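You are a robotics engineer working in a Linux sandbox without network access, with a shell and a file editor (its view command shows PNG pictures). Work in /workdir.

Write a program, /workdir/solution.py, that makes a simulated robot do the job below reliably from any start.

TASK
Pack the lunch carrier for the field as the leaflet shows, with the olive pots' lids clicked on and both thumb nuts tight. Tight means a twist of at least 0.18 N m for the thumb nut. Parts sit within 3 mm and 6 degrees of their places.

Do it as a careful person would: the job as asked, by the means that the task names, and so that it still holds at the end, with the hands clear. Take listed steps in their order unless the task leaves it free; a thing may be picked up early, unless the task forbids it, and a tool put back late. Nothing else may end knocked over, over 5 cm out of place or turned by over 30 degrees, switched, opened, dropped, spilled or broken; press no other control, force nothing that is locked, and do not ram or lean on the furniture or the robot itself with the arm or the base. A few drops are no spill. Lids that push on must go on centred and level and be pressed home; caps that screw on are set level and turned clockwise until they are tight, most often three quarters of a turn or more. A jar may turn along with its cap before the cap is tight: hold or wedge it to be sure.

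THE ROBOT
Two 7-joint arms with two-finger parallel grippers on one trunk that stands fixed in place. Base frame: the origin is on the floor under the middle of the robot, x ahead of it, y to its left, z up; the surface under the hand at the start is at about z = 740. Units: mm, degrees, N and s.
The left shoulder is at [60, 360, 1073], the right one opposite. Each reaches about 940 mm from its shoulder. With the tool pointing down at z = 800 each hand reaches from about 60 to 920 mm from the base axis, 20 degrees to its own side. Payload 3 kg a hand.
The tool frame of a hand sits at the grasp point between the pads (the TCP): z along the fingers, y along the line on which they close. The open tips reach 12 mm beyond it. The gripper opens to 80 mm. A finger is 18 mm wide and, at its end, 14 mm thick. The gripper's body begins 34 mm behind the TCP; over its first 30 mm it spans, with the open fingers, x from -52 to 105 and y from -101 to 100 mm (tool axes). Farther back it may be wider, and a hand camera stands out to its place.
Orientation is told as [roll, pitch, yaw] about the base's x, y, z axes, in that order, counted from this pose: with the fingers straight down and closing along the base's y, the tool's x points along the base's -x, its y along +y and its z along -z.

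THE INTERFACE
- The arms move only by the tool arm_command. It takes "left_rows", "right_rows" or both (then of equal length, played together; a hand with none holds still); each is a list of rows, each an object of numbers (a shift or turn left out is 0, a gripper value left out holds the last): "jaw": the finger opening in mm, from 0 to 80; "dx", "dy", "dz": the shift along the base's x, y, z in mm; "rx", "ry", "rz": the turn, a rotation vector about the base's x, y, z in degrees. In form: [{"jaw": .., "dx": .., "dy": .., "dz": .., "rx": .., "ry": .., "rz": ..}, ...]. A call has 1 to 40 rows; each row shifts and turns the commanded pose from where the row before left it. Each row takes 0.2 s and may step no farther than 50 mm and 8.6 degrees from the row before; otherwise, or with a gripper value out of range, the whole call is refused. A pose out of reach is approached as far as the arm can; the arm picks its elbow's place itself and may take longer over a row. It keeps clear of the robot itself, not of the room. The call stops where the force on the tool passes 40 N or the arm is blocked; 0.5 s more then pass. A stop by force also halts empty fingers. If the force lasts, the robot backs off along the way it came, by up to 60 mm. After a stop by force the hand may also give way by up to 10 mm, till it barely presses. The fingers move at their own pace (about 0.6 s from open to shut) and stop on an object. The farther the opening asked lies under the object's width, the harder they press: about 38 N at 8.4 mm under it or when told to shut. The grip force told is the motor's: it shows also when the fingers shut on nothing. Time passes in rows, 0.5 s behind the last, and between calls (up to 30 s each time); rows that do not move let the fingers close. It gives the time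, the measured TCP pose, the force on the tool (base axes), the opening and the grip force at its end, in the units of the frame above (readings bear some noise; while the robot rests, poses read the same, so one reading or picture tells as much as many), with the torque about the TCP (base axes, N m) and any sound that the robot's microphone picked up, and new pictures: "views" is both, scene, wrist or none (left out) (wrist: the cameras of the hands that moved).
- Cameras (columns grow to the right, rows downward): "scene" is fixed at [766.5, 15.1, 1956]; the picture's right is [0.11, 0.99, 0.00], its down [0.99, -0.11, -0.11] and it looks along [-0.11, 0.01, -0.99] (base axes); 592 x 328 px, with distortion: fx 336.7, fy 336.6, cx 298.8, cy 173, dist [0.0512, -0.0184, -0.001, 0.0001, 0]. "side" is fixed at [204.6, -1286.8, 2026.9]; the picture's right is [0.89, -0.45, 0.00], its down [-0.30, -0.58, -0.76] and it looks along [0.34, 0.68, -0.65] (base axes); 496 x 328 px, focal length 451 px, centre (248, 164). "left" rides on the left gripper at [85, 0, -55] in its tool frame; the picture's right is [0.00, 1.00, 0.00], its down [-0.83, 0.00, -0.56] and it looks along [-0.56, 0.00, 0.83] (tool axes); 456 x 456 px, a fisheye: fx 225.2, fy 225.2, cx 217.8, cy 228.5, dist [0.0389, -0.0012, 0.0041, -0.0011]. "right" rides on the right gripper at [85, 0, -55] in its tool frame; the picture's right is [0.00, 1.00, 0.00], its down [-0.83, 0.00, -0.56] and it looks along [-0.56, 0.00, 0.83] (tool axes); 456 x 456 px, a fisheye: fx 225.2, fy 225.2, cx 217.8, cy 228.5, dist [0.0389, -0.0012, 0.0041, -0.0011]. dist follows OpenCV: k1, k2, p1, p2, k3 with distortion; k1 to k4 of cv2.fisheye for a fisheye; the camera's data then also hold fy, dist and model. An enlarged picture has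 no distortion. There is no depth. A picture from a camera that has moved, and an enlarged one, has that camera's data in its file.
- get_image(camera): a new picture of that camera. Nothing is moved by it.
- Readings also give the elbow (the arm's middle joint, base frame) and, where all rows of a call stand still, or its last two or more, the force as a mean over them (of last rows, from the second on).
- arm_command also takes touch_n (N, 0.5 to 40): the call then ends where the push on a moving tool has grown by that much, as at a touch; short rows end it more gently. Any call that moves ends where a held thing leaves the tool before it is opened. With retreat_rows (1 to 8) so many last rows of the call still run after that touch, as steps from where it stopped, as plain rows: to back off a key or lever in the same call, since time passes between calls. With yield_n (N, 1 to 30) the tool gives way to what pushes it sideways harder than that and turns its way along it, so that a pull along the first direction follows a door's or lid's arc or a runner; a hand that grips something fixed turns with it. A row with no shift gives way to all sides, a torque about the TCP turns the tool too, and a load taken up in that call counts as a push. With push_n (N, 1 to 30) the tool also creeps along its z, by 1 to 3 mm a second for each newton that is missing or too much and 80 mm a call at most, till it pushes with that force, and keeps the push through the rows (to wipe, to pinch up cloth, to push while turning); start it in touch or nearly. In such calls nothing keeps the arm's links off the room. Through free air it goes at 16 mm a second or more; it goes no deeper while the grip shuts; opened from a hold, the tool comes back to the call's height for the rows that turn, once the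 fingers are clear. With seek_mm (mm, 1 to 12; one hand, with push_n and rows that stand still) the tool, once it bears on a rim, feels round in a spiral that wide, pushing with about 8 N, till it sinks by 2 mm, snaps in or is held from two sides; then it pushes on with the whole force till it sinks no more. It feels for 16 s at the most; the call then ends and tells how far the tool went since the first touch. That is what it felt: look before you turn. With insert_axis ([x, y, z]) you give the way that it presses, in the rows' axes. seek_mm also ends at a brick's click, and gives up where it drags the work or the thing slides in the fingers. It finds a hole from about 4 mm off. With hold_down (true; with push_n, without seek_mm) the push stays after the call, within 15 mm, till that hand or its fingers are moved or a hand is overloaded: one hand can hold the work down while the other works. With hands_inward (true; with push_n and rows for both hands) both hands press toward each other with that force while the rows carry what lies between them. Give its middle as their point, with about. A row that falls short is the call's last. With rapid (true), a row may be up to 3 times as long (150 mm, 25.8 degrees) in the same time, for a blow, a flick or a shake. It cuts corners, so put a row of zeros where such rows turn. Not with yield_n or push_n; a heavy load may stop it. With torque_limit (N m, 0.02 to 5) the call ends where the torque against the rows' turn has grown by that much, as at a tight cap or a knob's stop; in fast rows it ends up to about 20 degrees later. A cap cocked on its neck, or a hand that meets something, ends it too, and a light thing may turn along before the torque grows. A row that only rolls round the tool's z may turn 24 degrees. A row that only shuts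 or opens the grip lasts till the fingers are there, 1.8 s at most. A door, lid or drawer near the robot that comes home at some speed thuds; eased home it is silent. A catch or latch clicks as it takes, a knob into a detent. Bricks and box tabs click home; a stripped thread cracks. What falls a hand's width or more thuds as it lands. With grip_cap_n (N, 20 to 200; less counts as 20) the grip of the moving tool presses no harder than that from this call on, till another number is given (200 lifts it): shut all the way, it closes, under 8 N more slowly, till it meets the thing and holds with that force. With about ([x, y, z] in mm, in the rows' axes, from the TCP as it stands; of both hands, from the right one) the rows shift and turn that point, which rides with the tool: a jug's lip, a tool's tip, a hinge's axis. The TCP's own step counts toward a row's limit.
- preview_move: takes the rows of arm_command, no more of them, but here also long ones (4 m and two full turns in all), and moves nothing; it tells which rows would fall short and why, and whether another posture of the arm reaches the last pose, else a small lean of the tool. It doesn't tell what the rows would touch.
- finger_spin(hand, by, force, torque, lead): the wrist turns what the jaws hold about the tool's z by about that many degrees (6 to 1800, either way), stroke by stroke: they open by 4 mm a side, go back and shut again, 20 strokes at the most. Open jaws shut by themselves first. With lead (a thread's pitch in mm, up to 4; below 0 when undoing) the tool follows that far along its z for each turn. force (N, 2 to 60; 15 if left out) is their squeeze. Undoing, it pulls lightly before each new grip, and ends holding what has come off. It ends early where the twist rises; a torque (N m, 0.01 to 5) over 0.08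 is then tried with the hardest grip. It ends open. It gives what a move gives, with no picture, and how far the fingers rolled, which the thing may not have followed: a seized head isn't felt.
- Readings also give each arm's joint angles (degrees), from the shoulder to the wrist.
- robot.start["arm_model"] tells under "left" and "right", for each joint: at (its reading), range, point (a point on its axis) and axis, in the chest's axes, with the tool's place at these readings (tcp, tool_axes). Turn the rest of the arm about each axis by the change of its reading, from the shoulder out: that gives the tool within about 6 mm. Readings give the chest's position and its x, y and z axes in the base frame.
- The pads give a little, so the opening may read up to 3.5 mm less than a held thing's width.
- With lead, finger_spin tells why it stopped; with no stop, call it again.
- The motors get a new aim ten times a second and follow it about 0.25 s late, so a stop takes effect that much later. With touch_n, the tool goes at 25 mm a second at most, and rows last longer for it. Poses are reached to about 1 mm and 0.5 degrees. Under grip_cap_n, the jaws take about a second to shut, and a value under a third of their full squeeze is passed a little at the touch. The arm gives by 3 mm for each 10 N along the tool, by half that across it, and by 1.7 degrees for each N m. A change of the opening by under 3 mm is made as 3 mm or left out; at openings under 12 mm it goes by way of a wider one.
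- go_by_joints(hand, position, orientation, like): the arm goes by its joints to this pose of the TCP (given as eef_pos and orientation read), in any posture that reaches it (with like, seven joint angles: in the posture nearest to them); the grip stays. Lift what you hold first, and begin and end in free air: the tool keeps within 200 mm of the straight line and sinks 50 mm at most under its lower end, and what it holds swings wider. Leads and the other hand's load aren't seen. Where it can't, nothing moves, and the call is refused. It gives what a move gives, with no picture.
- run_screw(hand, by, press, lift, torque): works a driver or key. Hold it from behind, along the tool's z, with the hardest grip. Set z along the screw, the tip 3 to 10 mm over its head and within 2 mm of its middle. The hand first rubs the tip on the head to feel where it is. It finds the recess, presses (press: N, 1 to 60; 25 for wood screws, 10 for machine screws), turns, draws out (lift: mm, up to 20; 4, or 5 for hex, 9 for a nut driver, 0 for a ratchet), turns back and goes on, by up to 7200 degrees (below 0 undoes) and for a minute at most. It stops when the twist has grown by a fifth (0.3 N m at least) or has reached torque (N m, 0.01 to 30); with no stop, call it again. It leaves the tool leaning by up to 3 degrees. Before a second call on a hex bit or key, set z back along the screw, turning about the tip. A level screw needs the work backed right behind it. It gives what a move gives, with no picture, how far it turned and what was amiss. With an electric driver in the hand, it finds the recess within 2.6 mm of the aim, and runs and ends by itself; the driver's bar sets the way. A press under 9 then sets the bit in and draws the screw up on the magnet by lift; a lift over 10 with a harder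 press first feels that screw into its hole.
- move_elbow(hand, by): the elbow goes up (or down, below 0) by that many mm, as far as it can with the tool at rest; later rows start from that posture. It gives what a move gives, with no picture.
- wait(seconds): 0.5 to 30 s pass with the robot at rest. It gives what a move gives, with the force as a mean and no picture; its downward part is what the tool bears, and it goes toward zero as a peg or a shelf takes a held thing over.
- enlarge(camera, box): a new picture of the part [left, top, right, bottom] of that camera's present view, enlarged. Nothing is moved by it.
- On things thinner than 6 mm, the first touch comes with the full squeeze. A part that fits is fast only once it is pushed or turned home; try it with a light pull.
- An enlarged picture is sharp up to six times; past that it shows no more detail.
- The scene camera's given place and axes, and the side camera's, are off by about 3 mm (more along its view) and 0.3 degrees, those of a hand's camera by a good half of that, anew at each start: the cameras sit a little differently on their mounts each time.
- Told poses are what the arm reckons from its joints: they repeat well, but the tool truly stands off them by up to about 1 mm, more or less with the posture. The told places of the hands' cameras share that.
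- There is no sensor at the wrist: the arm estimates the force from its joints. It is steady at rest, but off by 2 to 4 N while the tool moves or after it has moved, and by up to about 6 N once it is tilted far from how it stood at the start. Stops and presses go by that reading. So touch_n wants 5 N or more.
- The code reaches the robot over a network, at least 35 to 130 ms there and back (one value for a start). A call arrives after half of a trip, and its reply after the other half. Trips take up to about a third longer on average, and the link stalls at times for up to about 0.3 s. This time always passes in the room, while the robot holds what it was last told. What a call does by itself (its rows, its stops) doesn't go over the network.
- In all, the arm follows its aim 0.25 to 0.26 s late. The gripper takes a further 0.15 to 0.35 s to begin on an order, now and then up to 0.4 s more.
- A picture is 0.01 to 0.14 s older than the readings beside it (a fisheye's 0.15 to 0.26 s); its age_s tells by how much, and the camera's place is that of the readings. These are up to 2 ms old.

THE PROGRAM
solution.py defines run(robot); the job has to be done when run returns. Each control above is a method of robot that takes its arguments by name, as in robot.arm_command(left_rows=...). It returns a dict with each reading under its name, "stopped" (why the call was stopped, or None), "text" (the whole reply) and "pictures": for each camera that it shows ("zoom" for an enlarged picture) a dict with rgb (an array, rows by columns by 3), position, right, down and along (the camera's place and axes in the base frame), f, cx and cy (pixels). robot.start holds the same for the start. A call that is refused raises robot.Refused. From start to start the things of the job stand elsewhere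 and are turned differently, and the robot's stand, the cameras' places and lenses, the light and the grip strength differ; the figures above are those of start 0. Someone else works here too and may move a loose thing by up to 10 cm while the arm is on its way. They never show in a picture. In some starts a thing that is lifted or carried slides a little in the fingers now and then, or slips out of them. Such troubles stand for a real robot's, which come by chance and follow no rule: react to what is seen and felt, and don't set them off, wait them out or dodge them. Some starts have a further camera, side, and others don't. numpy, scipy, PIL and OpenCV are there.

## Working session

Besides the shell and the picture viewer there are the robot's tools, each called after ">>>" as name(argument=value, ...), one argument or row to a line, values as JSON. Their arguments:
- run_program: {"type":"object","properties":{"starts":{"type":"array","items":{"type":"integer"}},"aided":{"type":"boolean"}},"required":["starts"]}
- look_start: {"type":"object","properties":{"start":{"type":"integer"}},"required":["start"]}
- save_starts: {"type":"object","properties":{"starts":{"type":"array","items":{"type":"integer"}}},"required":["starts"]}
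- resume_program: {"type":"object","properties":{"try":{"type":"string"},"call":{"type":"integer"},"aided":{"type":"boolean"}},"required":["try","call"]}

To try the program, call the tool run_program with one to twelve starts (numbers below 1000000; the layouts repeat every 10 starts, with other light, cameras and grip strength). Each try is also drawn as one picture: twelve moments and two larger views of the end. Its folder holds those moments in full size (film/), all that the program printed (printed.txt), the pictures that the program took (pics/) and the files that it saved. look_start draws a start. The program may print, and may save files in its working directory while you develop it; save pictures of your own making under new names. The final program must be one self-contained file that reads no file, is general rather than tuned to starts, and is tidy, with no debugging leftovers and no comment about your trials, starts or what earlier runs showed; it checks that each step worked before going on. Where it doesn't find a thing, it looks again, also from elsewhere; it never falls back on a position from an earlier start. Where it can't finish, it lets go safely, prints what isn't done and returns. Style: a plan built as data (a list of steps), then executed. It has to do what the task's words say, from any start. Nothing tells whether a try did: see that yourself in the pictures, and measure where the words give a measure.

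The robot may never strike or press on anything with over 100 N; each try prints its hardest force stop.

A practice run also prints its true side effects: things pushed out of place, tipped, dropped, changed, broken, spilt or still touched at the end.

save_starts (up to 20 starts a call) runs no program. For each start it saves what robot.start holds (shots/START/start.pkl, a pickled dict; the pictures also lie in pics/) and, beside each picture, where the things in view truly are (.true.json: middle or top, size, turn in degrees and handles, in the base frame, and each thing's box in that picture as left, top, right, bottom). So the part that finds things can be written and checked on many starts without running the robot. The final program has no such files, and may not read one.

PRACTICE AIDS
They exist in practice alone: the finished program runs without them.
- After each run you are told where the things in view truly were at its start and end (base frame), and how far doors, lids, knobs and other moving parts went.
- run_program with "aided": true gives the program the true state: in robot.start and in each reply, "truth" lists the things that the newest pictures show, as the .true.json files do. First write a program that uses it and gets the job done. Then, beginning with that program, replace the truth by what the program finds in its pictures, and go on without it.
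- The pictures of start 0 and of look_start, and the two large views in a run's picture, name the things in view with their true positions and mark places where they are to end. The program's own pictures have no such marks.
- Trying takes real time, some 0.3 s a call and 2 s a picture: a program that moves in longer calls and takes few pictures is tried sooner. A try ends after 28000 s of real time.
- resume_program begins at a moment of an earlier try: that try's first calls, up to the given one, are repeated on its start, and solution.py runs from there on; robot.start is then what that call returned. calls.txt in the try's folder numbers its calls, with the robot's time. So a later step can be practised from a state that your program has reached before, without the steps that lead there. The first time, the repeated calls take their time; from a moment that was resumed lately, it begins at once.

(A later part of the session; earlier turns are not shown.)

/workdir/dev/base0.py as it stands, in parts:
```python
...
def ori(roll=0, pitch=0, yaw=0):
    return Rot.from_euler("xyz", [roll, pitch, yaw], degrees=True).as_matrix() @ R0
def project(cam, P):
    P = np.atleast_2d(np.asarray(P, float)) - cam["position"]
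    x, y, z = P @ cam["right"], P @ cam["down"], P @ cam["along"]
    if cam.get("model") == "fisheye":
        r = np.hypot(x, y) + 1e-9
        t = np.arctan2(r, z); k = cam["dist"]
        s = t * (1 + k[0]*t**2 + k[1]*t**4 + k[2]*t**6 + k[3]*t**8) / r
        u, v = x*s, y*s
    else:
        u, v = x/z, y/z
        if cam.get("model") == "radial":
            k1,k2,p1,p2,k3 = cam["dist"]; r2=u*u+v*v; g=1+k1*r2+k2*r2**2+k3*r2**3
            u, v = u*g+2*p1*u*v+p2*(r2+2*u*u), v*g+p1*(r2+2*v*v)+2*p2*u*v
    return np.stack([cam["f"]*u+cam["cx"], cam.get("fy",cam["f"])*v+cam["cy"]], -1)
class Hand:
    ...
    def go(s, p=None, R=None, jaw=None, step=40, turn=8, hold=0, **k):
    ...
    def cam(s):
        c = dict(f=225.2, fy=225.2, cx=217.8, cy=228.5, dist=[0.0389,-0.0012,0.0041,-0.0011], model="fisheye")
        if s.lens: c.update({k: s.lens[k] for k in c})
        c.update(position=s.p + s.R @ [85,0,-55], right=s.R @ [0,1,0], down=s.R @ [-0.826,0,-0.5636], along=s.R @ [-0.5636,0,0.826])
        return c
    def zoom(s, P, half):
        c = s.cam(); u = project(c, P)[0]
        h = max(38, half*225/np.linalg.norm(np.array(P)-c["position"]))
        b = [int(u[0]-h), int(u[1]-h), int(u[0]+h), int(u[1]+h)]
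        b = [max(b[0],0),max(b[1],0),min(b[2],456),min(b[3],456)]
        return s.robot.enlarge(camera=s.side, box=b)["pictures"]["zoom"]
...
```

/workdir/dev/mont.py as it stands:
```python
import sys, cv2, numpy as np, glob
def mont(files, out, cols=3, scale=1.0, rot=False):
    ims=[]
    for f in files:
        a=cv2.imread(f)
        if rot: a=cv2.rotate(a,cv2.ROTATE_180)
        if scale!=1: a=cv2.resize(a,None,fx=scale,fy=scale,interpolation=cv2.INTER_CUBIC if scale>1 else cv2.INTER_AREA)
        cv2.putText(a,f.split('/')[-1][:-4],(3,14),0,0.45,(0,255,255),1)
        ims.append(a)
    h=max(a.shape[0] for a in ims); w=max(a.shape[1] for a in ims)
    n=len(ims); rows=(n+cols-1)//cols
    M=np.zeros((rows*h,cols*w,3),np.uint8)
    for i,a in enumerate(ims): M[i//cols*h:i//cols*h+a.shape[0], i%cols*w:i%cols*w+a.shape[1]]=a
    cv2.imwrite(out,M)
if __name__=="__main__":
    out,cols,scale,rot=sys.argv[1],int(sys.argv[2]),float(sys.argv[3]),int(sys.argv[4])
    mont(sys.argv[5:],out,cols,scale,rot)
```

```bash
cd /workdir; Z=($(ls runs/004_start0/pics/*zoom.png)); python3 dev/mont.py tmp/a.png 3 1.1 1 ${Z[@]:0:6}; python3 dev/mont.py tmp/b.png 4 1.0 1 ${Z[@]:6:12}
```

```text
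(no output)
```

View /workdir/tmp/a.png

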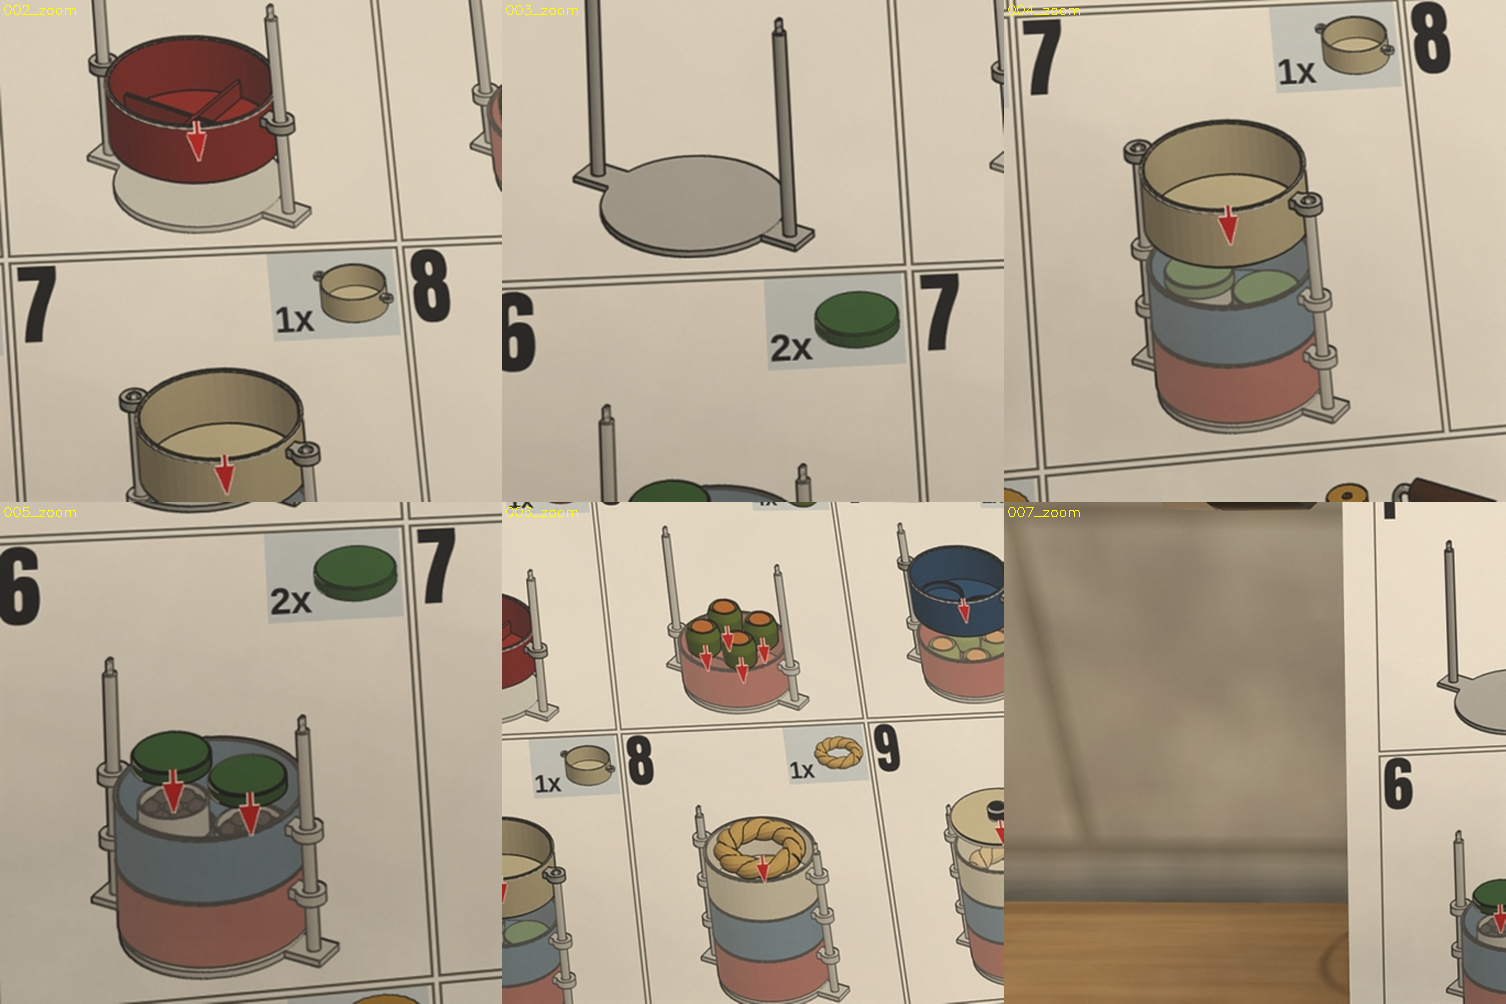

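View /workdir/tmp/b.png

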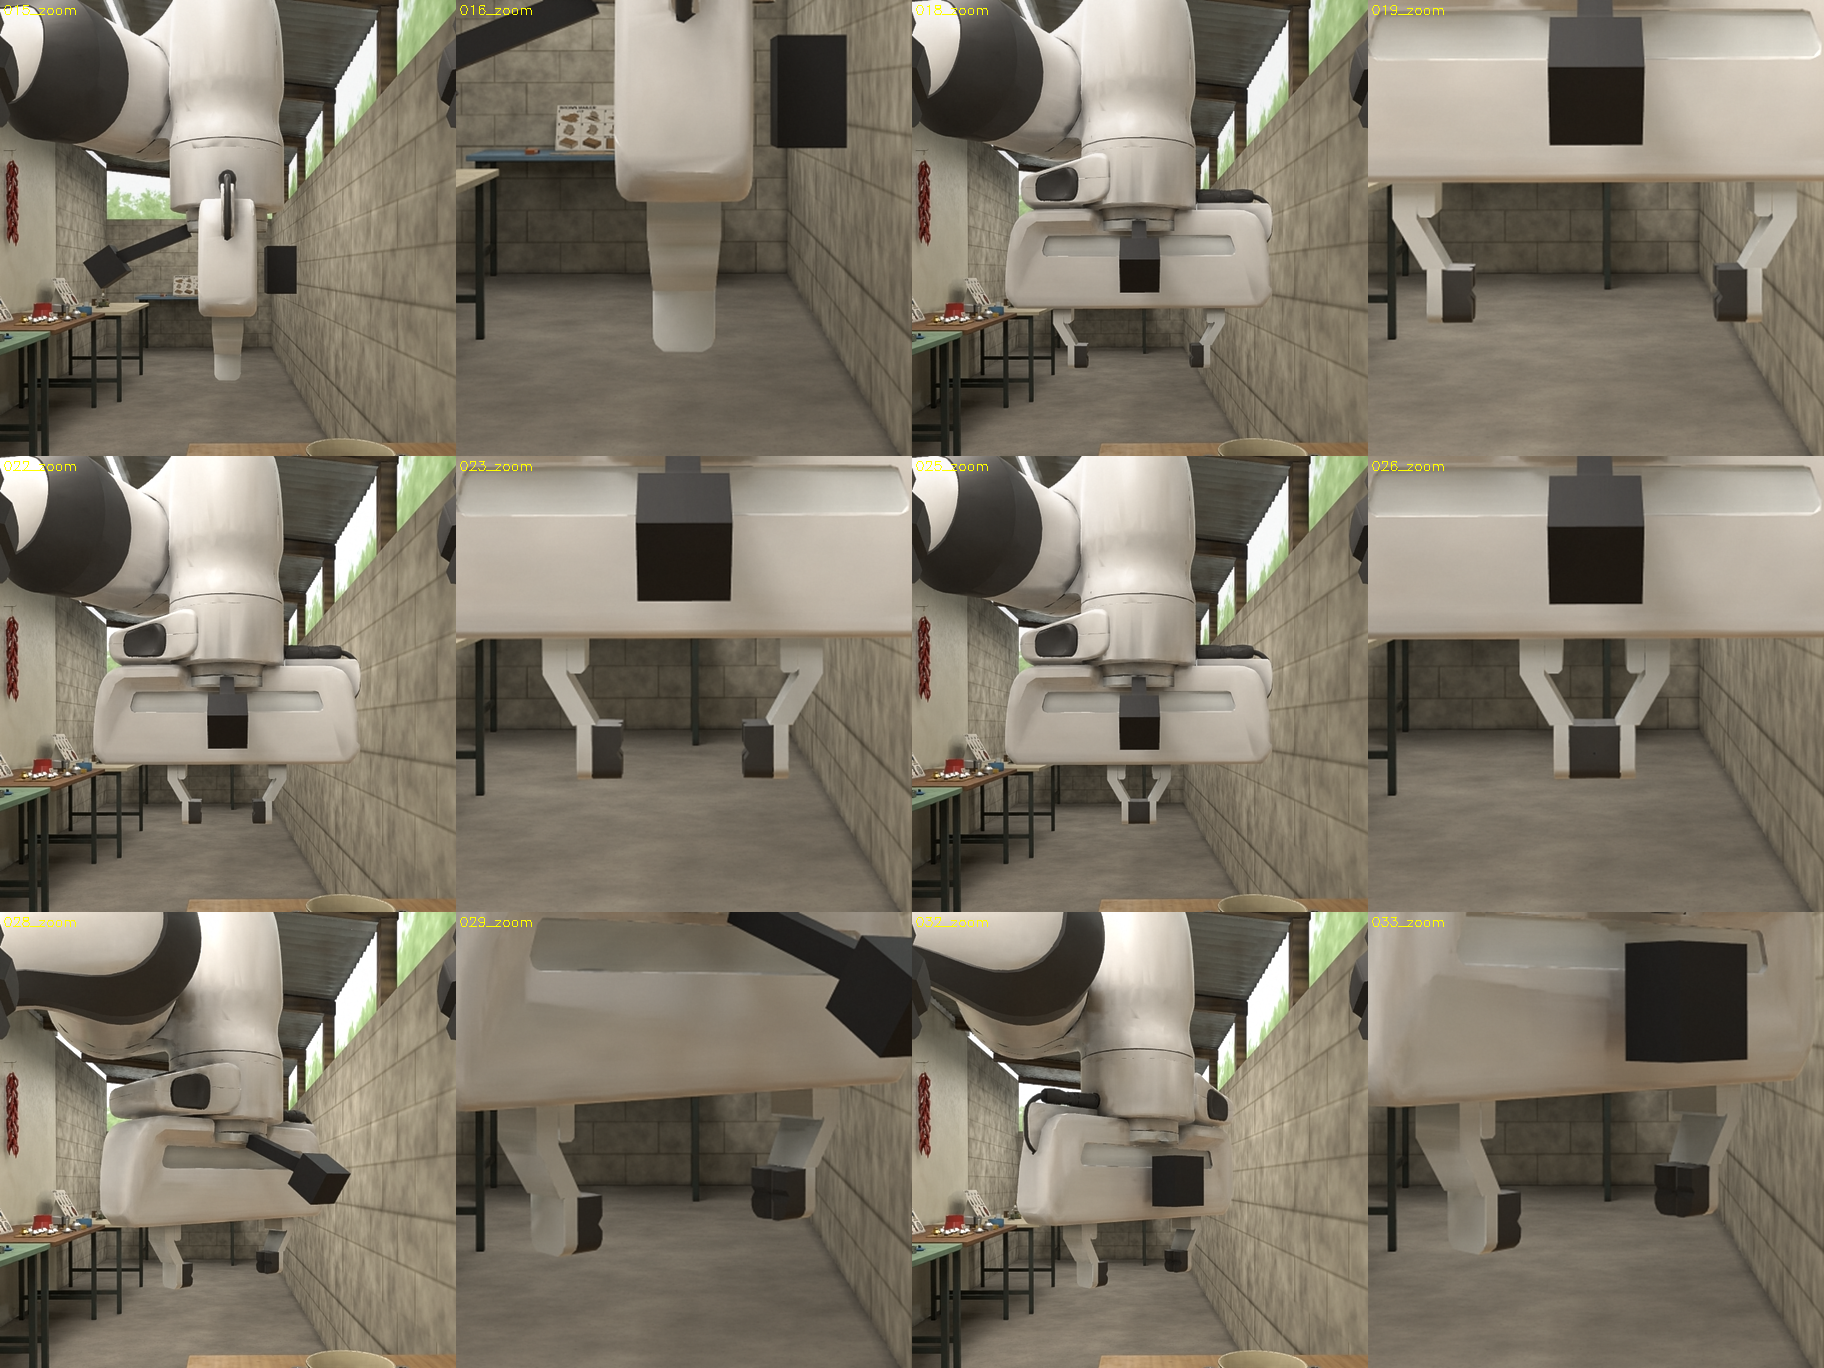

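```bash
cd /workdir; cat > dev/util.py <<'EOF'
import sys; sys.path.insert(0,'/workdir/dev')
from base0 import *
import pickle, glob
def load(path):
    c=json.load(open(path[:-4]+'.json'))
    for k in ('position','right','down','along'): c[k]=np.array(c[k])
    c['rgb']=cv2.imread(path)[...,::-1].copy()
    return c
def plane(cam, O, U, V, half, res):
    n=int(half/res); g=np.arange(-n,n+1)*res
    a,b=np.meshgrid(g,g)
    P=np.array(O)+a[...,None]*np.array(U)+b[...,None]*np.array(V)
    uv=project(cam,P.reshape(-1,3)).reshape(2*n+1,2*n+1,2).astype(np.float32)
    return cv2.remap(cam['rgb'],uv[...,0],uv[...,1],cv2.INTER_CUBIC)
def grid(im,res,step=10):
    im=im.copy(); n=im.shape[0]//2
    ov=im.copy()
    for k in range(-int(n*res/step),int(n*res/step)+1):
        p=int(round(n+k*step/res)); col=(255,0,255) if k==0 else (0,255,255)
        cv2.line(ov,(p,0),(p,im.shape[0]),col,1); cv2.line(ov,(0,p),(im.shape[1],p),col,1)
    im=cv2.addWeighted(im,0.7,ov,0.3,0)
    for k in range(-int(n*res/step),int(n*res/step)+1,2):
        p=int(round(n+k*step/res))
        cv2.putText(im,str(k*step),(p-8,10),0,0.35,(255,255,0),1); cv2.putText(im,str(k*step),(0,p+4),0,0.35,(255,255,0),1)
    return im
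def save(path,im): cv2.imwrite(path,np.ascontiguousarray(im[...,::-1]))
def tile(ims,cols):
    h=max(a.shape[0] for a in ims); w=max(a.shape[1] for a in ims)
    rows=(len(ims)+cols-1)//cols
    M=np.zeros((rows*h,cols*w,3),np.uint8)
    for i,a in enumerate(ims): M[i//cols*h:i//cols*h+a.shape[0], i%cols*w:i%cols*w+a.shape[1]]=a
    return M
EOF
python3 -c "
import sys; sys.path.insert(0,'dev')
from util import *
ims=[]
for s in range(20):
    d=pickle.load(open(f'shots/{s}/start.pkl','rb'))
    for h in ('left','right'):
        c=d['pictures'][h]; R=ori(*d[h+'_orientation']); p=np.array(d[h+'_eef_pos'])
        if s<10: print(s,h,np.round(R.T@(c['position']-p),1),np.round(R.T@c['along'],4),np.round(R.T@c['right'],4),c['f'],c['cx'],c['cy'],c['dist'])
    if s<6: ims.append(cv2.resize(d['pictures']['left']['rgb'][260:380,60:380],None,fx=2.5,fy=2.5,interpolation=cv2.INTER_CUBIC))
save('tmp/a.png',tile(ims,2))
c=load('runs/004_start0/pics/015_zoom.png'); c2=load('runs/004_start0/pics/018_zoom.png')
save('tmp/b.png',tile([grid(plane(x,[600,60,1080],[1,0,0],[0,0,-1],130,0.35),0.35) for x in (c,c2)],2))
"
```

```text
0 left [ 84.6  -0.5 -56.3] [-5.632e-01 -6.000e-04  8.263e-01] [-1.e-03  1.e+00  1.e-04] 225.2 217.8 228.5 [ 0.0389 -0.0012  0.0041 -0.0011]
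0 right [ 84.6  -1.1 -54.8] [-0.5629 -0.0012  0.8266] [-9.e-04  1.e+00  9.e-04] 225.2 217.8 228.5 [ 0.0389 -0.0012  0.0041 -0.0011]
1 left [ 84.6   0.1 -56.1] [-5.637e-01  4.000e-04  8.260e-01] [ 3.e-04  1.e+00 -3.e-04] 225.2 217.8 228.5 [ 0.0389 -0.0012  0.0041 -0.0011]
1 right [ 84.4  -0.9 -54.8] [-5.632e-01 -3.000e-04  8.263e-01] [-4.e-04  1.e+00  1.e-04] 225.2 217.8 228.5 [ 0.0389 -0.0012  0.0041 -0.0011]
2 left [ 84.7  -0.1 -56.4] [-5.610e-01 -7.000e-04  8.279e-01] [-5.e-04  1.e+00  5.e-04] 225.2 217.8 228.5 [ 0.0389 -0.0012  0.0041 -0.0011]
2 right [ 84.9  -1.1 -54.4] [-0.561  -0.001   0.8279] [-5.e-04  1.e+00  9.e-04] 225.2 217.8 228.5 [ 0.0389 -0.0012  0.0041 -0.0011]
3 left [ 85.   -0.1 -56.4] [-5.622e-01  5.000e-04  8.271e-01] [ 0.e+00  1.e+00 -7.e-04] 225.2 217.8 228.5 [ 0.0389 -0.0012  0.0041 -0.0011]
3 right [ 84.4  -0.8 -54.6] [-5.617e-01  2.000e-04  8.274e-01] [7.e-04 1.e+00 3.e-04] 225.2 217.8 228.5 [ 0.0389 -0.0012  0.0041 -0.0011]
4 left [ 84.5   0.  -56. ] [-0.563   0.001   0.8265] [-0.0011  1.     -0.0019] 225.2 217.8 228.5 [ 0.0389 -0.0012  0.0041 -0.0011]
4 right [ 84.7  -0.8 -54.5] [-0.5633  0.0011  0.8263] [-4.0e-04  1.0e+00 -1.6e-03] 225.2 217.8 228.5 [ 0.0389 -0.0012  0.0041 -0.0011]
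5 left [ 84.8  -0.1 -56.2] [-5.623e-01  2.000e-04  8.269e-01] [ 0.e+00  1.e+00 -2.e-04] 225.2 217.8 228.5 [ 0.0389 -0.0012  0.0041 -0.0011]
5 right [ 84.2  -1.  -54.9] [-5.625e-01 -3.000e-04  8.267e-01] [-7.e-04  1.e+00 -1.e-04] 225.2 217.8 228.5 [ 0.0389 -0.0012  0.0041 -0.0011]
6 left [ 85.2   0.1 -56.3] [-5.631e-01 -6.000e-04  8.263e-01] [-2.e-03  1.e+00 -7.e-04] 225.2 217.8 228.5 [ 0.0389 -0.0012  0.0041 -0.0011]
6 right [ 84.4  -0.9 -54.7] [-5.621e-01 -4.000e-04  8.270e-01] [-1.9e-03  1.0e+00 -8.0e-04] 225.2 217.8 228.5 [ 0.0389 -0.0012  0.0041 -0.0011]
7 left [ 84.6  -0.2 -56.3] [-5.612e-01  2.000e-04  8.277e-01] [9.e-04 1.e+00 5.e-04] 225.2 217.8 228.5 [ 0.0389 -0.0012  0.0041 -0.0011]
7 right [ 84.6  -0.9 -54.5] [-5.619e-01 -1.000e-04  8.272e-01] [2.e-04 1.e+00 3.e-04] 225.2 217.8 228.5 [ 0.0389 -0.0012  0.0041 -0.0011]
8 left [ 84.8   0.2 -55.7] [-5.622e-01  5.000e-04  8.271e-01] [ 0.e+00  1.e+00 -7.e-04] 225.2 217.8 228.5 [ 0.0389 -0.0012  0.0041 -0.0011]
8 right [ 84.5  -0.8 -54.7] [-0.5626  0.0011  0.8268] [ 1.e-03  1.e+00 -5.e-04] 225.2 217.8 228.5 [ 0.0389 -0.0012  0.0041 -0.0011]
9 left [ 85.1   0.1 -56. ] [-5.621e-01 -2.000e-04  8.271e-01] [2.e-04 1.e+00 4.e-04] 225.2 217.8 228.5 [ 0.0389 -0.0012  0.0041 -0.0011]
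9 right [ 84.8  -1.1 -54.8] [-5.615e-01 -3.000e-04  8.274e-01] [5.e-04 1.e+00 6.e-04] 225.2 217.8 228.5 [ 0.0389 -0.0012  0.0041 -0.0011]
```

View /workdir/tmp/a.png

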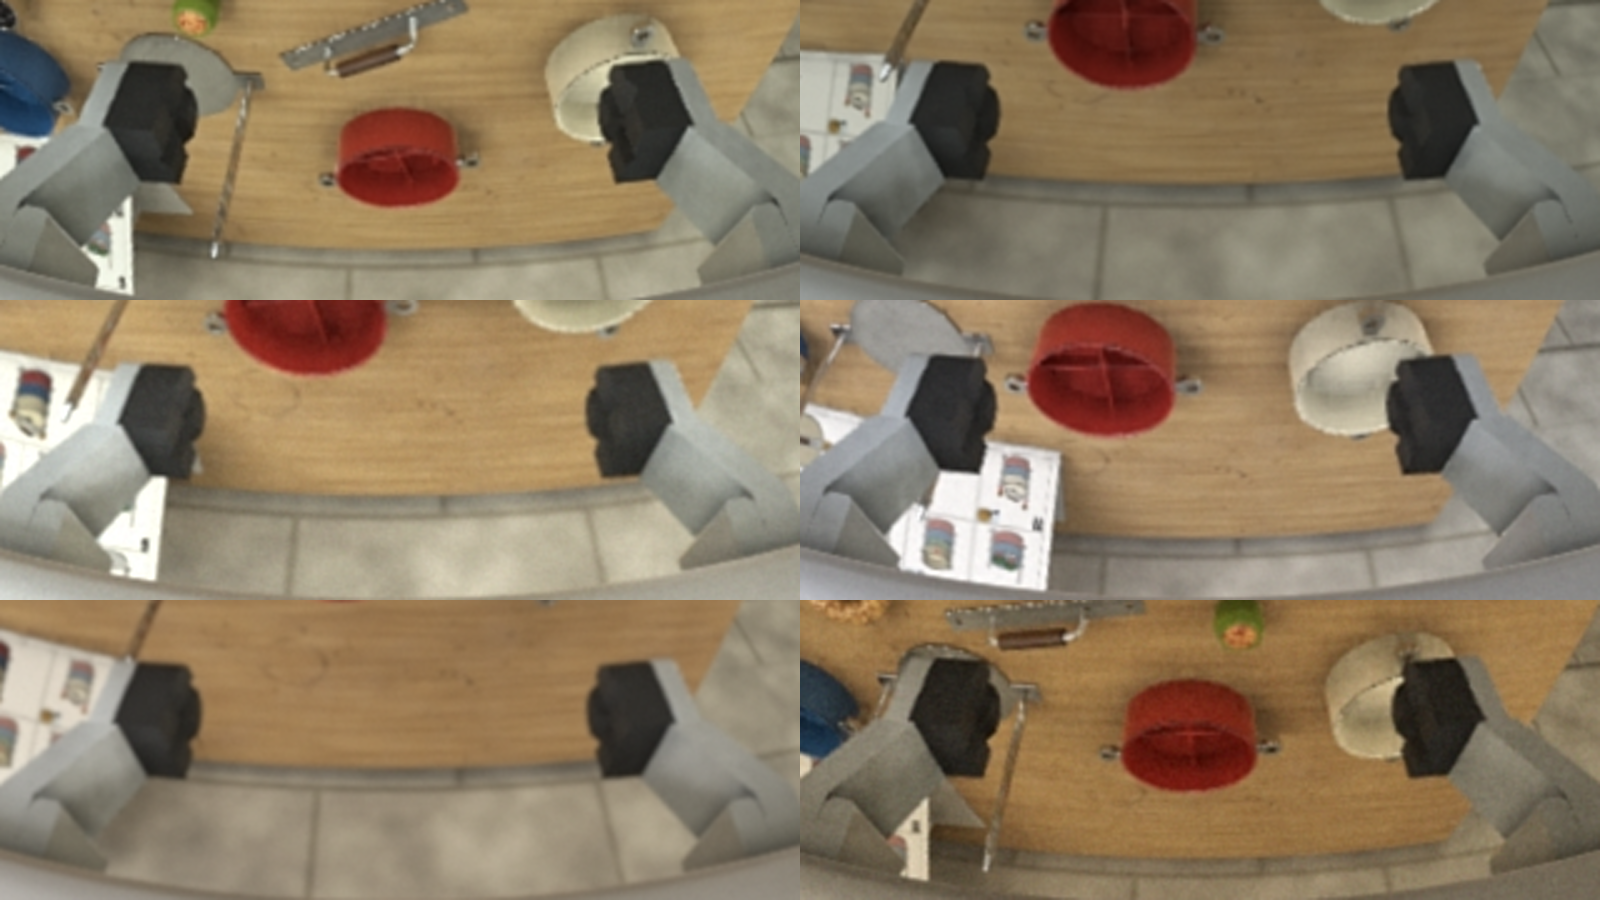

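View /workdir/tmp/b.png

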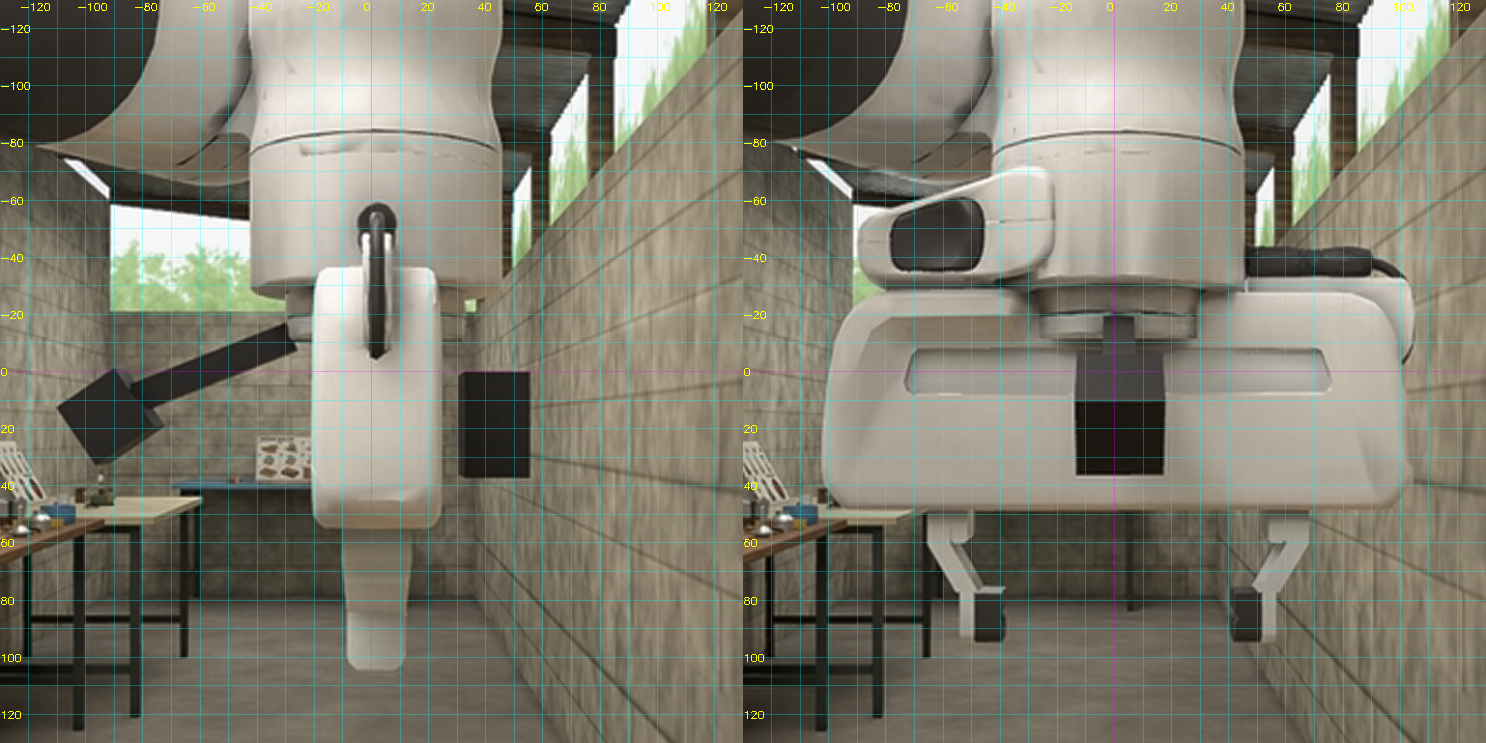

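```bash
cd /workdir; python3 -c "
import sys; sys.path.insert(0,'dev')
from util import *
D='runs/003_start0/pics/'
def top(n,c,yaw,half,res):
    a=np.radians(yaw); U=[np.cos(a),np.sin(a),0]; V=[np.sin(a),-np.cos(a),0]
    return grid(plane(load(D+n+'_zoom.png'),c,U,V,half,res),res)
save('tmp/a.png',tile([top('011',[819,-183,794],-94,100,0.25),top('011',[819,-183,748],-94,100,0.25),top('050',[784,453,794],1,100,0.25),top('043',[741,219,743],-64,100,0.25)],2))
c=load(D+'030_zoom.png'); c2=load(D+'033_zoom.png')
save('tmp/b.png',tile([grid(plane(c,[810,-60,920],[0,-1,0],[0,0,-1],20,0.05),0.05,2),grid(plane(c2,[810,20,840],[0,-1,0],[0,0,-1],110,0.275),0.275)],2))
"
```

```text
(no output)
```

View /workdir/tmp/a.png

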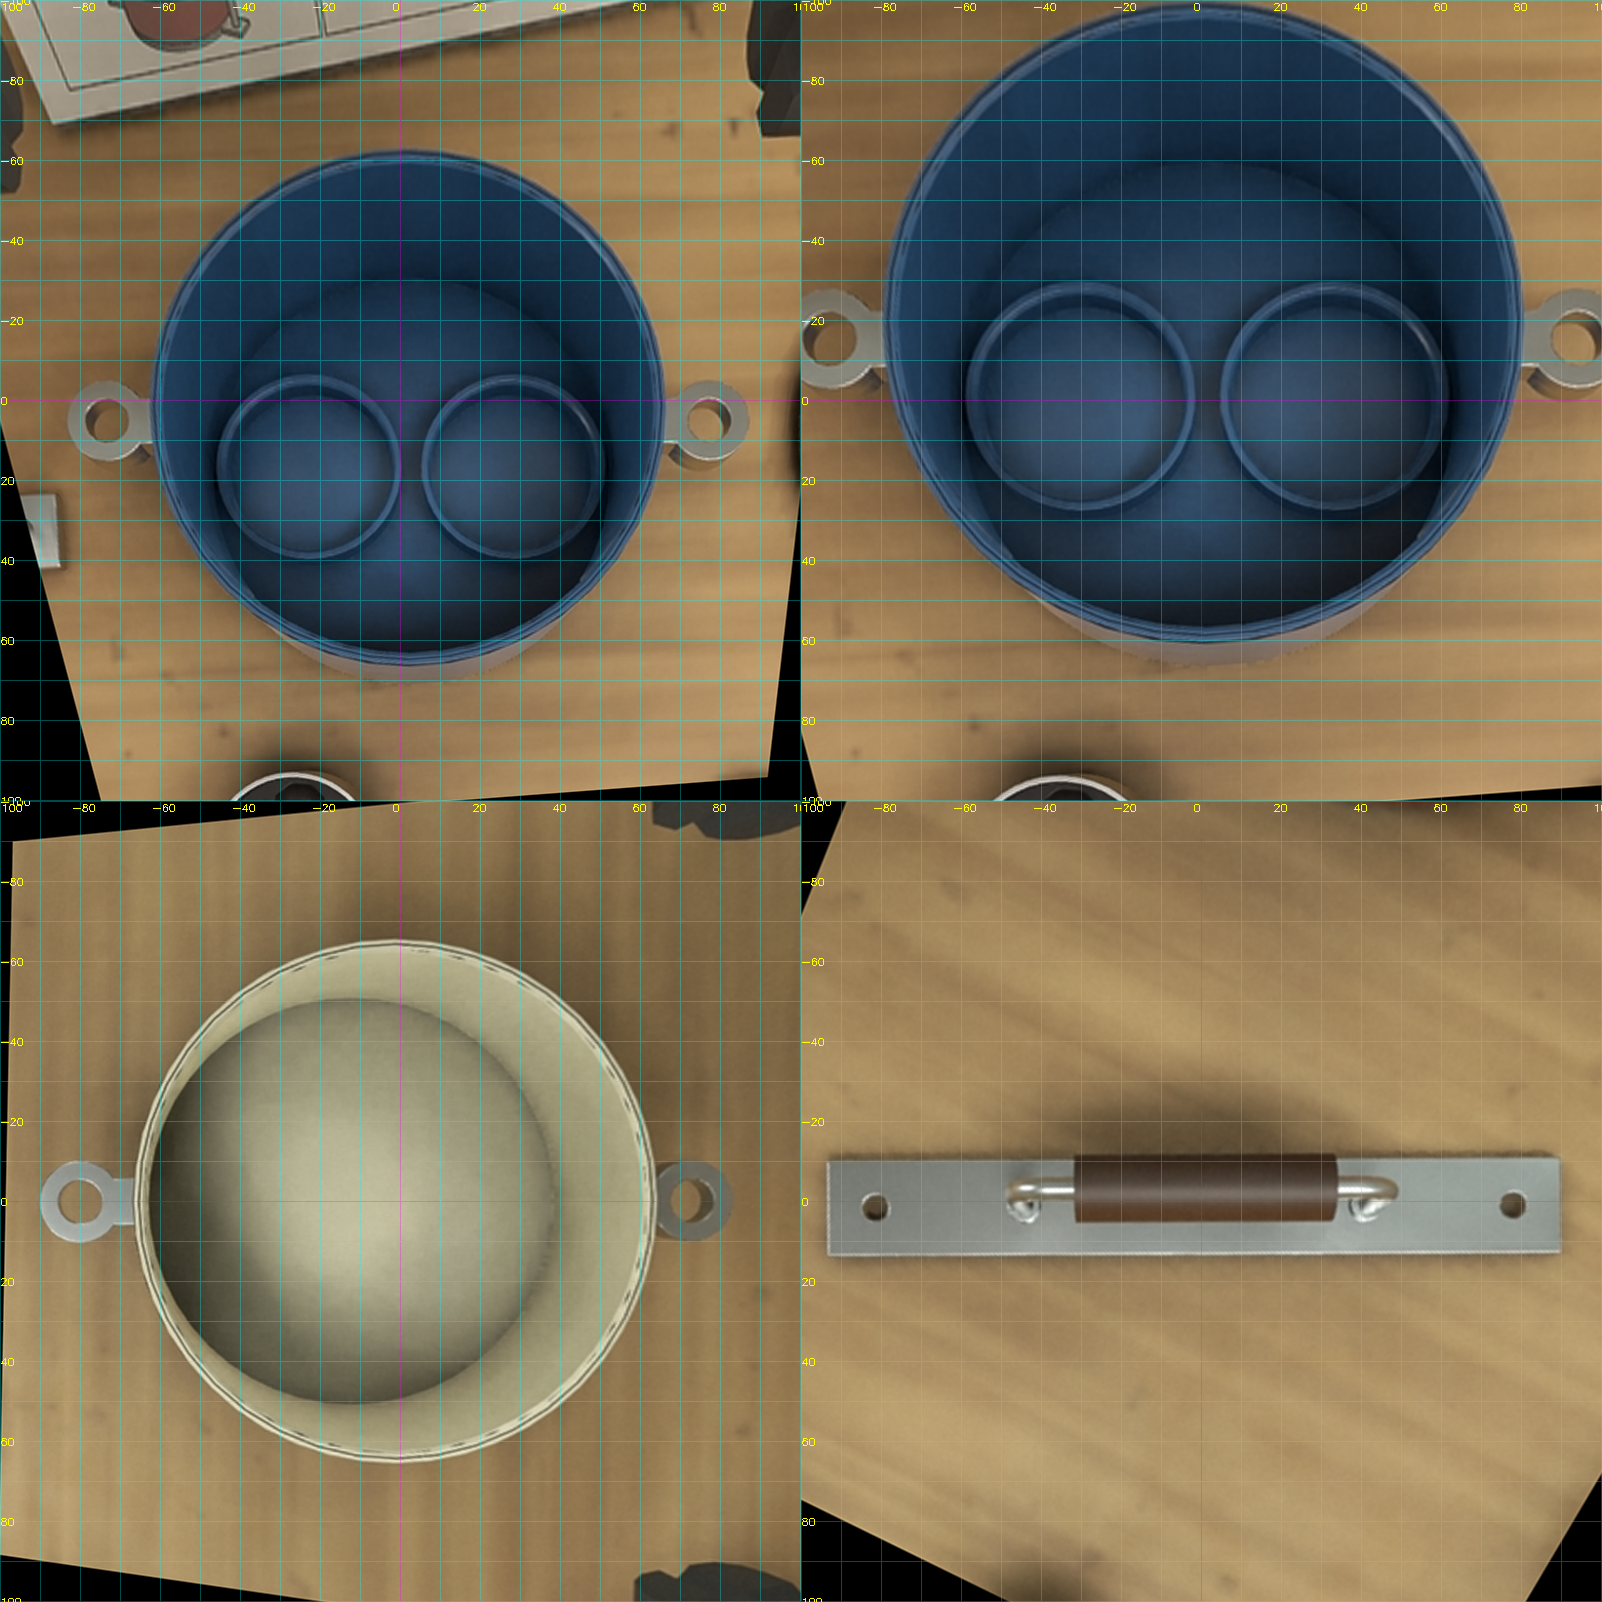

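View /workdir/tmp/b.png

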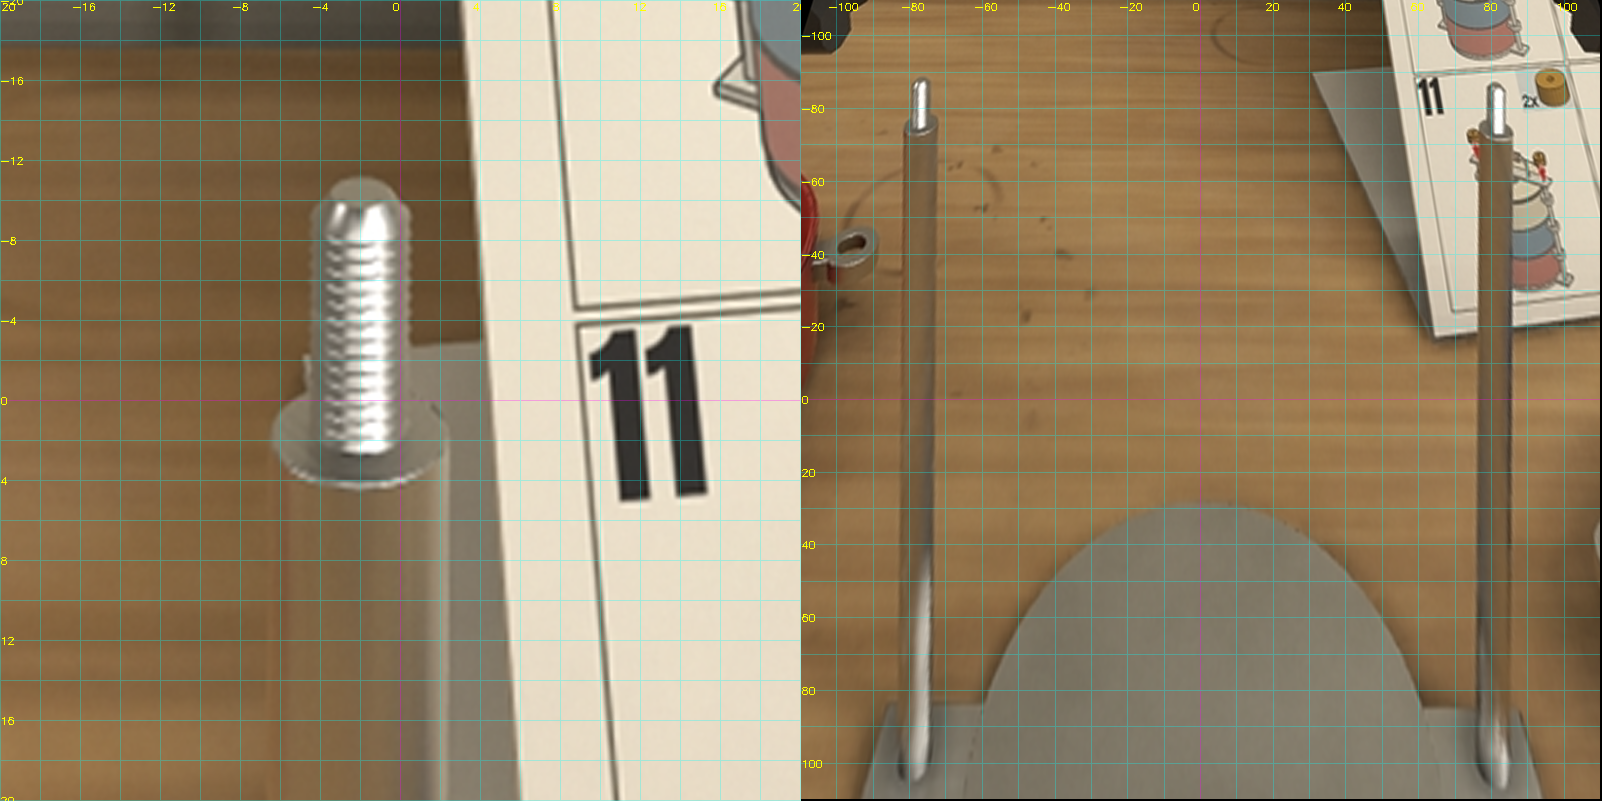

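```bash
cd /workdir; cat dev/base0.py > solution.py; cat >> solution.py <<'EOF'
def run(robot):
    L, R = Hand(robot,"left"), Hand(robot,"right")
    log=[]
    C=np.array([810,20,743.])
    for H,sg in ((L,-1),(R,1)):
        for yaw,pitch,z,off in ((0,0,960,110),(0,0,1080,150),(0,0,960,40),(0,20,1000,40),(0,-15,960,180),(45,0,960,90),(90,0,960,90),(90,0,1080,150),(90,20,1000,40),(135,0,960,90),(180,0,960,60),(90,0,960,40),(0,0,960,110),(-60,0,960,90),(0,0,960,110)):
            Rm=ori(0,pitch,sg*yaw); a=np.radians(sg*yaw)
            p=np.array([C[0]-off*np.cos(a),C[1]-off*np.sin(a),z])
            H.go(p,Rm,hold=3)
            z1=H.zoom(C,100)
            log.append(dict(side=H.side,yaw=sg*yaw,pitch=pitch,p=H.p.tolist(),o=H.last[H.side+"_orientation"],j=H.last[H.side+"_joint angles"],cam=z1["position"].tolist()))
            print(H.side,p.round(1),H.p,H.last[H.side+"_orientation"],(H.R.T@(z1["position"]-H.p)).round(2),H.last[H.side+"_joint angles"], H.F, H.last[H.side+"_ft_torque"])
        H.go([550,-sg*330,1050],ori())
    json.dump(log,open("log.json","w"))
EOF
```

```text
(no output)
```

>>> run_program(
  starts=[0],
)

```text
start 0: the program ran to its end; ended at 61 s after 62 calls; force stops 0; side effects: none; picture: runs/005_start0/film.png
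truly, at the start (base frame, mm): carrier frame middle [810.0, 20.0, 835.0], turned -90.0 degrees; red lunch tin middle [911.0, 245.0, 767.0], turned -75.0 degrees; stuffed pepper middle [596.0, 341.0, 759.0], turned -81.0 degrees; stuffed pepper middle [594.0, 273.0, 759.0], turned -66.0 degrees; stuffed pepper middle [615.0, 200.0, 759.0], turned -50.0 degrees; stuffed pepper middle [697.0, 73.0, 759.0], turned -11.0 degrees; blue lunch tin middle [819.0, -183.0, 767.0], turned -94.0 degrees; olive pot middle [623.0, -159.0, 754.0], turned -91.0 degrees; olive pot middle [705.0, -142.0, 754.0], turned -98.0 degrees; cream lunch tin middle [784.0, 453.0, 767.0], turned 1.0 degrees; sesame bread ring middle [639.0, -29.0, 752.0], turned -78.0 degrees; carrier lid middle [821.0, -373.0, 751.0], turned -99.0 degrees; carrier handle middle [741.0, 219.0, 761.0], turned -64.0 degrees; olive pot lid middle [605.0, -294.0, 745.0], turned -93.0 degrees; olive pot lid middle [688.0, -289.0, 745.0], turned -112.0 degrees; thumb nut middle [607.0, -391.0, 746.0], turned -78.0 degrees
truly, at the end (base frame, mm): carrier frame middle [810.0, 20.0, 835.0], turned -90.0 degrees; red lunch tin middle [911.0, 245.0, 767.0], turned -75.0 degrees; stuffed pepper middle [596.0, 341.0, 759.0], turned -81.0 degrees; stuffed pepper middle [594.0, 273.0, 759.0], turned -66.0 degrees; stuffed pepper middle [615.0, 200.0, 759.0], turned -50.0 degrees; stuffed pepper middle [697.0, 73.0, 759.0], turned -11.0 degrees; blue lunch tin middle [819.0, -183.0, 767.0], turned -94.0 degrees; olive pot middle [623.0, -159.0, 754.0], turned -91.0 degrees; olive pot middle [705.0, -142.0, 754.0], turned -98.0 degrees; cream lunch tin middle [784.0, 453.0, 767.0], turned 1.0 degrees; sesame bread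 ring middle [639.0, -29.0, 752.0], turned -78.0 degrees; carrier lid middle [821.0, -373.0, 751.0], turned -99.0 degrees; carrier handle middle [741.0, 219.0, 761.0], turned -64.0 degrees; olive pot lid middle [605.0, -294.0, 745.0], turned -93.0 degrees; olive pot lid middle [688.0, -289.0, 745.0], turned -112.0 degrees; thumb nut middle [607.0, -391.0, 746.0], turned -78.0 degrees
]
right [700.  20. 960.] [699.5  19.3 959.8] [0.1, 0.0, 0.0] [ 84.4  -0.5 -54.8] [23.8, 42.3, 9.9, 72.8, -7.2, 65.4, 34.2] [-0.4  0.6  0.7] [-0.24, -0.06, 0.01]
right [ 660.   20. 1080.] [ 659.9   20.5 1080.4] [0.1, 0.0, 0.0] [ 84.4  -1.1 -54.6] [24.3, 30.5, 11.1, 74.5, -5.7, 75.4, 35.3] [-0.2 -0.4 -0.3] [-0.01, -0.12, -0.21]
right [770.  20. 960.] [764.1  19.4 964.6] [-0.3, 0.1, 0.0] [ 84.8   -1.09 -54.75] [26.7, 67.4, 5.8, 26.9, -5.6, 86.0, 29.4] [ 0.2 -0.3 -0.7] [0.0, -0.08, 0.12]
right [ 770.   20. 1000.] [764.1  19.3 964.9] [-0.3, 0.1, 0.0] [ 84.8   -1.09 -54.75] [26.7, 67.4, 5.8, 27.0, -5.6, 86.0, 29.4] [ 0.  -0.3 -0.4] [0.02, -0.08, 0.12]
right [630.  20. 960.] [629.9  20.3 959.9] [0.2, -14.9, -0.2] [ 84.53  -0.74 -54.88] [25.5, 25.3, 10.3, 104.4, -20.0, 39.8, 48.8] [ 0.4 -0.3 -0.7] [-0.07, -0.03, 0.01]
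right [746.4 -43.6 960. ] [747.  -44.2 960.3] [0.0, -0.2, 45.4] [ 84.53  -1.25 -54.6 ] [12.2, 46.4, 19.2, 67.6, -14.8, 68.1, -14.1] [-0.7 -1.6  0. ] [-0.05, -0.14, 0.02]
right [810. -70. 960.] [807.4 -70.8 959.6] [0.0, -0.2, 89.6] [ 84.51  -0.79 -54.7 ] [15.8, 68.9, 19.8, 26.5, -18.3, 86.0, -65.1] [-0.2 -0.8 -0.5] [0.08, -0.07, -0.01]
right [ 810. -130. 1080.] [809.1 -89.7 999.9] [-0.4, -0.1, 89.9] [ 85.    -1.03 -54.94] [15.2, 65.1, 16.7, 27.0, -15.2, 88.5, -67.2] [ 0.  -0.5 -1.3] [-0.1, 0.02, -0.07]
right [ 810.  -20. 1000.] [ 808.1  -89.1 1000. ] [-0.4, 0.4, 89.9] [ 84.68  -0.93 -54.6 ] [15.7, 65.6, 16.3, 26.0, -15.3, 89.1, -67.2] [-0.5 -1.2  0.2] [0.03, -0.05, 0.01]
right [873.6 -43.6 960. ] [808.3 -89.2 998.9] [-0.4, 0.4, 90.4] [ 84.69  -0.69 -54.51] [15.7, 65.7, 16.3, 26.0, -15.4, 89.1, -67.7] [-0.4 -0.8  0.3] [-0.02, -0.01, 0.17]
right [870.  20. 960.] [807.7 -88.1 998.8] [-0.5, 0.4, 91.4] [ 84.73  -1.22 -54.5 ] [15.7, 63.5, 14.4, 29.9, -13.4, 87.1, -68.6] [ 0.2  0.4 -0.2] [-0.17, 0.04, 0.09]
right [810. -20. 960.] [806.9 -80.1 993.6] [-0.6, 0.3, 91.0] [ 84.    -0.81 -54.26] [16.7, 65.2, 14.1, 27.5, -13.3, 87.6, -67.8] [-0.3  0.4  0.4] [-0.12, -0.02, -0.15]
right [700.  20. 960.] [699.6  19.  959.8] [0.2, -0.2, 0.3] [ 84.82  -0.86 -54.6 ] [27.9, 41.7, 3.9, 73.4, -2.7, 64.8, 31.7] [-0.6 -1.2  0.2] [-0.03, -0.17, -0.03]
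right [765.   97.9 960. ] [738.6  66.7 959.7] [0.1, 0.0, -36.1] [ 84.76  -0.95 -54.3 ] [32.5, 69.1, -1.5, 24.6, 1.4, 86.2, 68.0] [ 1.2 -0.1  0.4] [-0.23, 0.01, -0.06]
right [700.  20. 960.] [700.   20.2 960.4] [0.1, -0.1, 0.2] [ 84.81  -0.91 -54.75] [27.5, 42.0, 4.6, 72.9, -3.3, 65.1, 32.1] [ 0.  -0.4  1.5] [-0.06, -0.02, -0.17]
```

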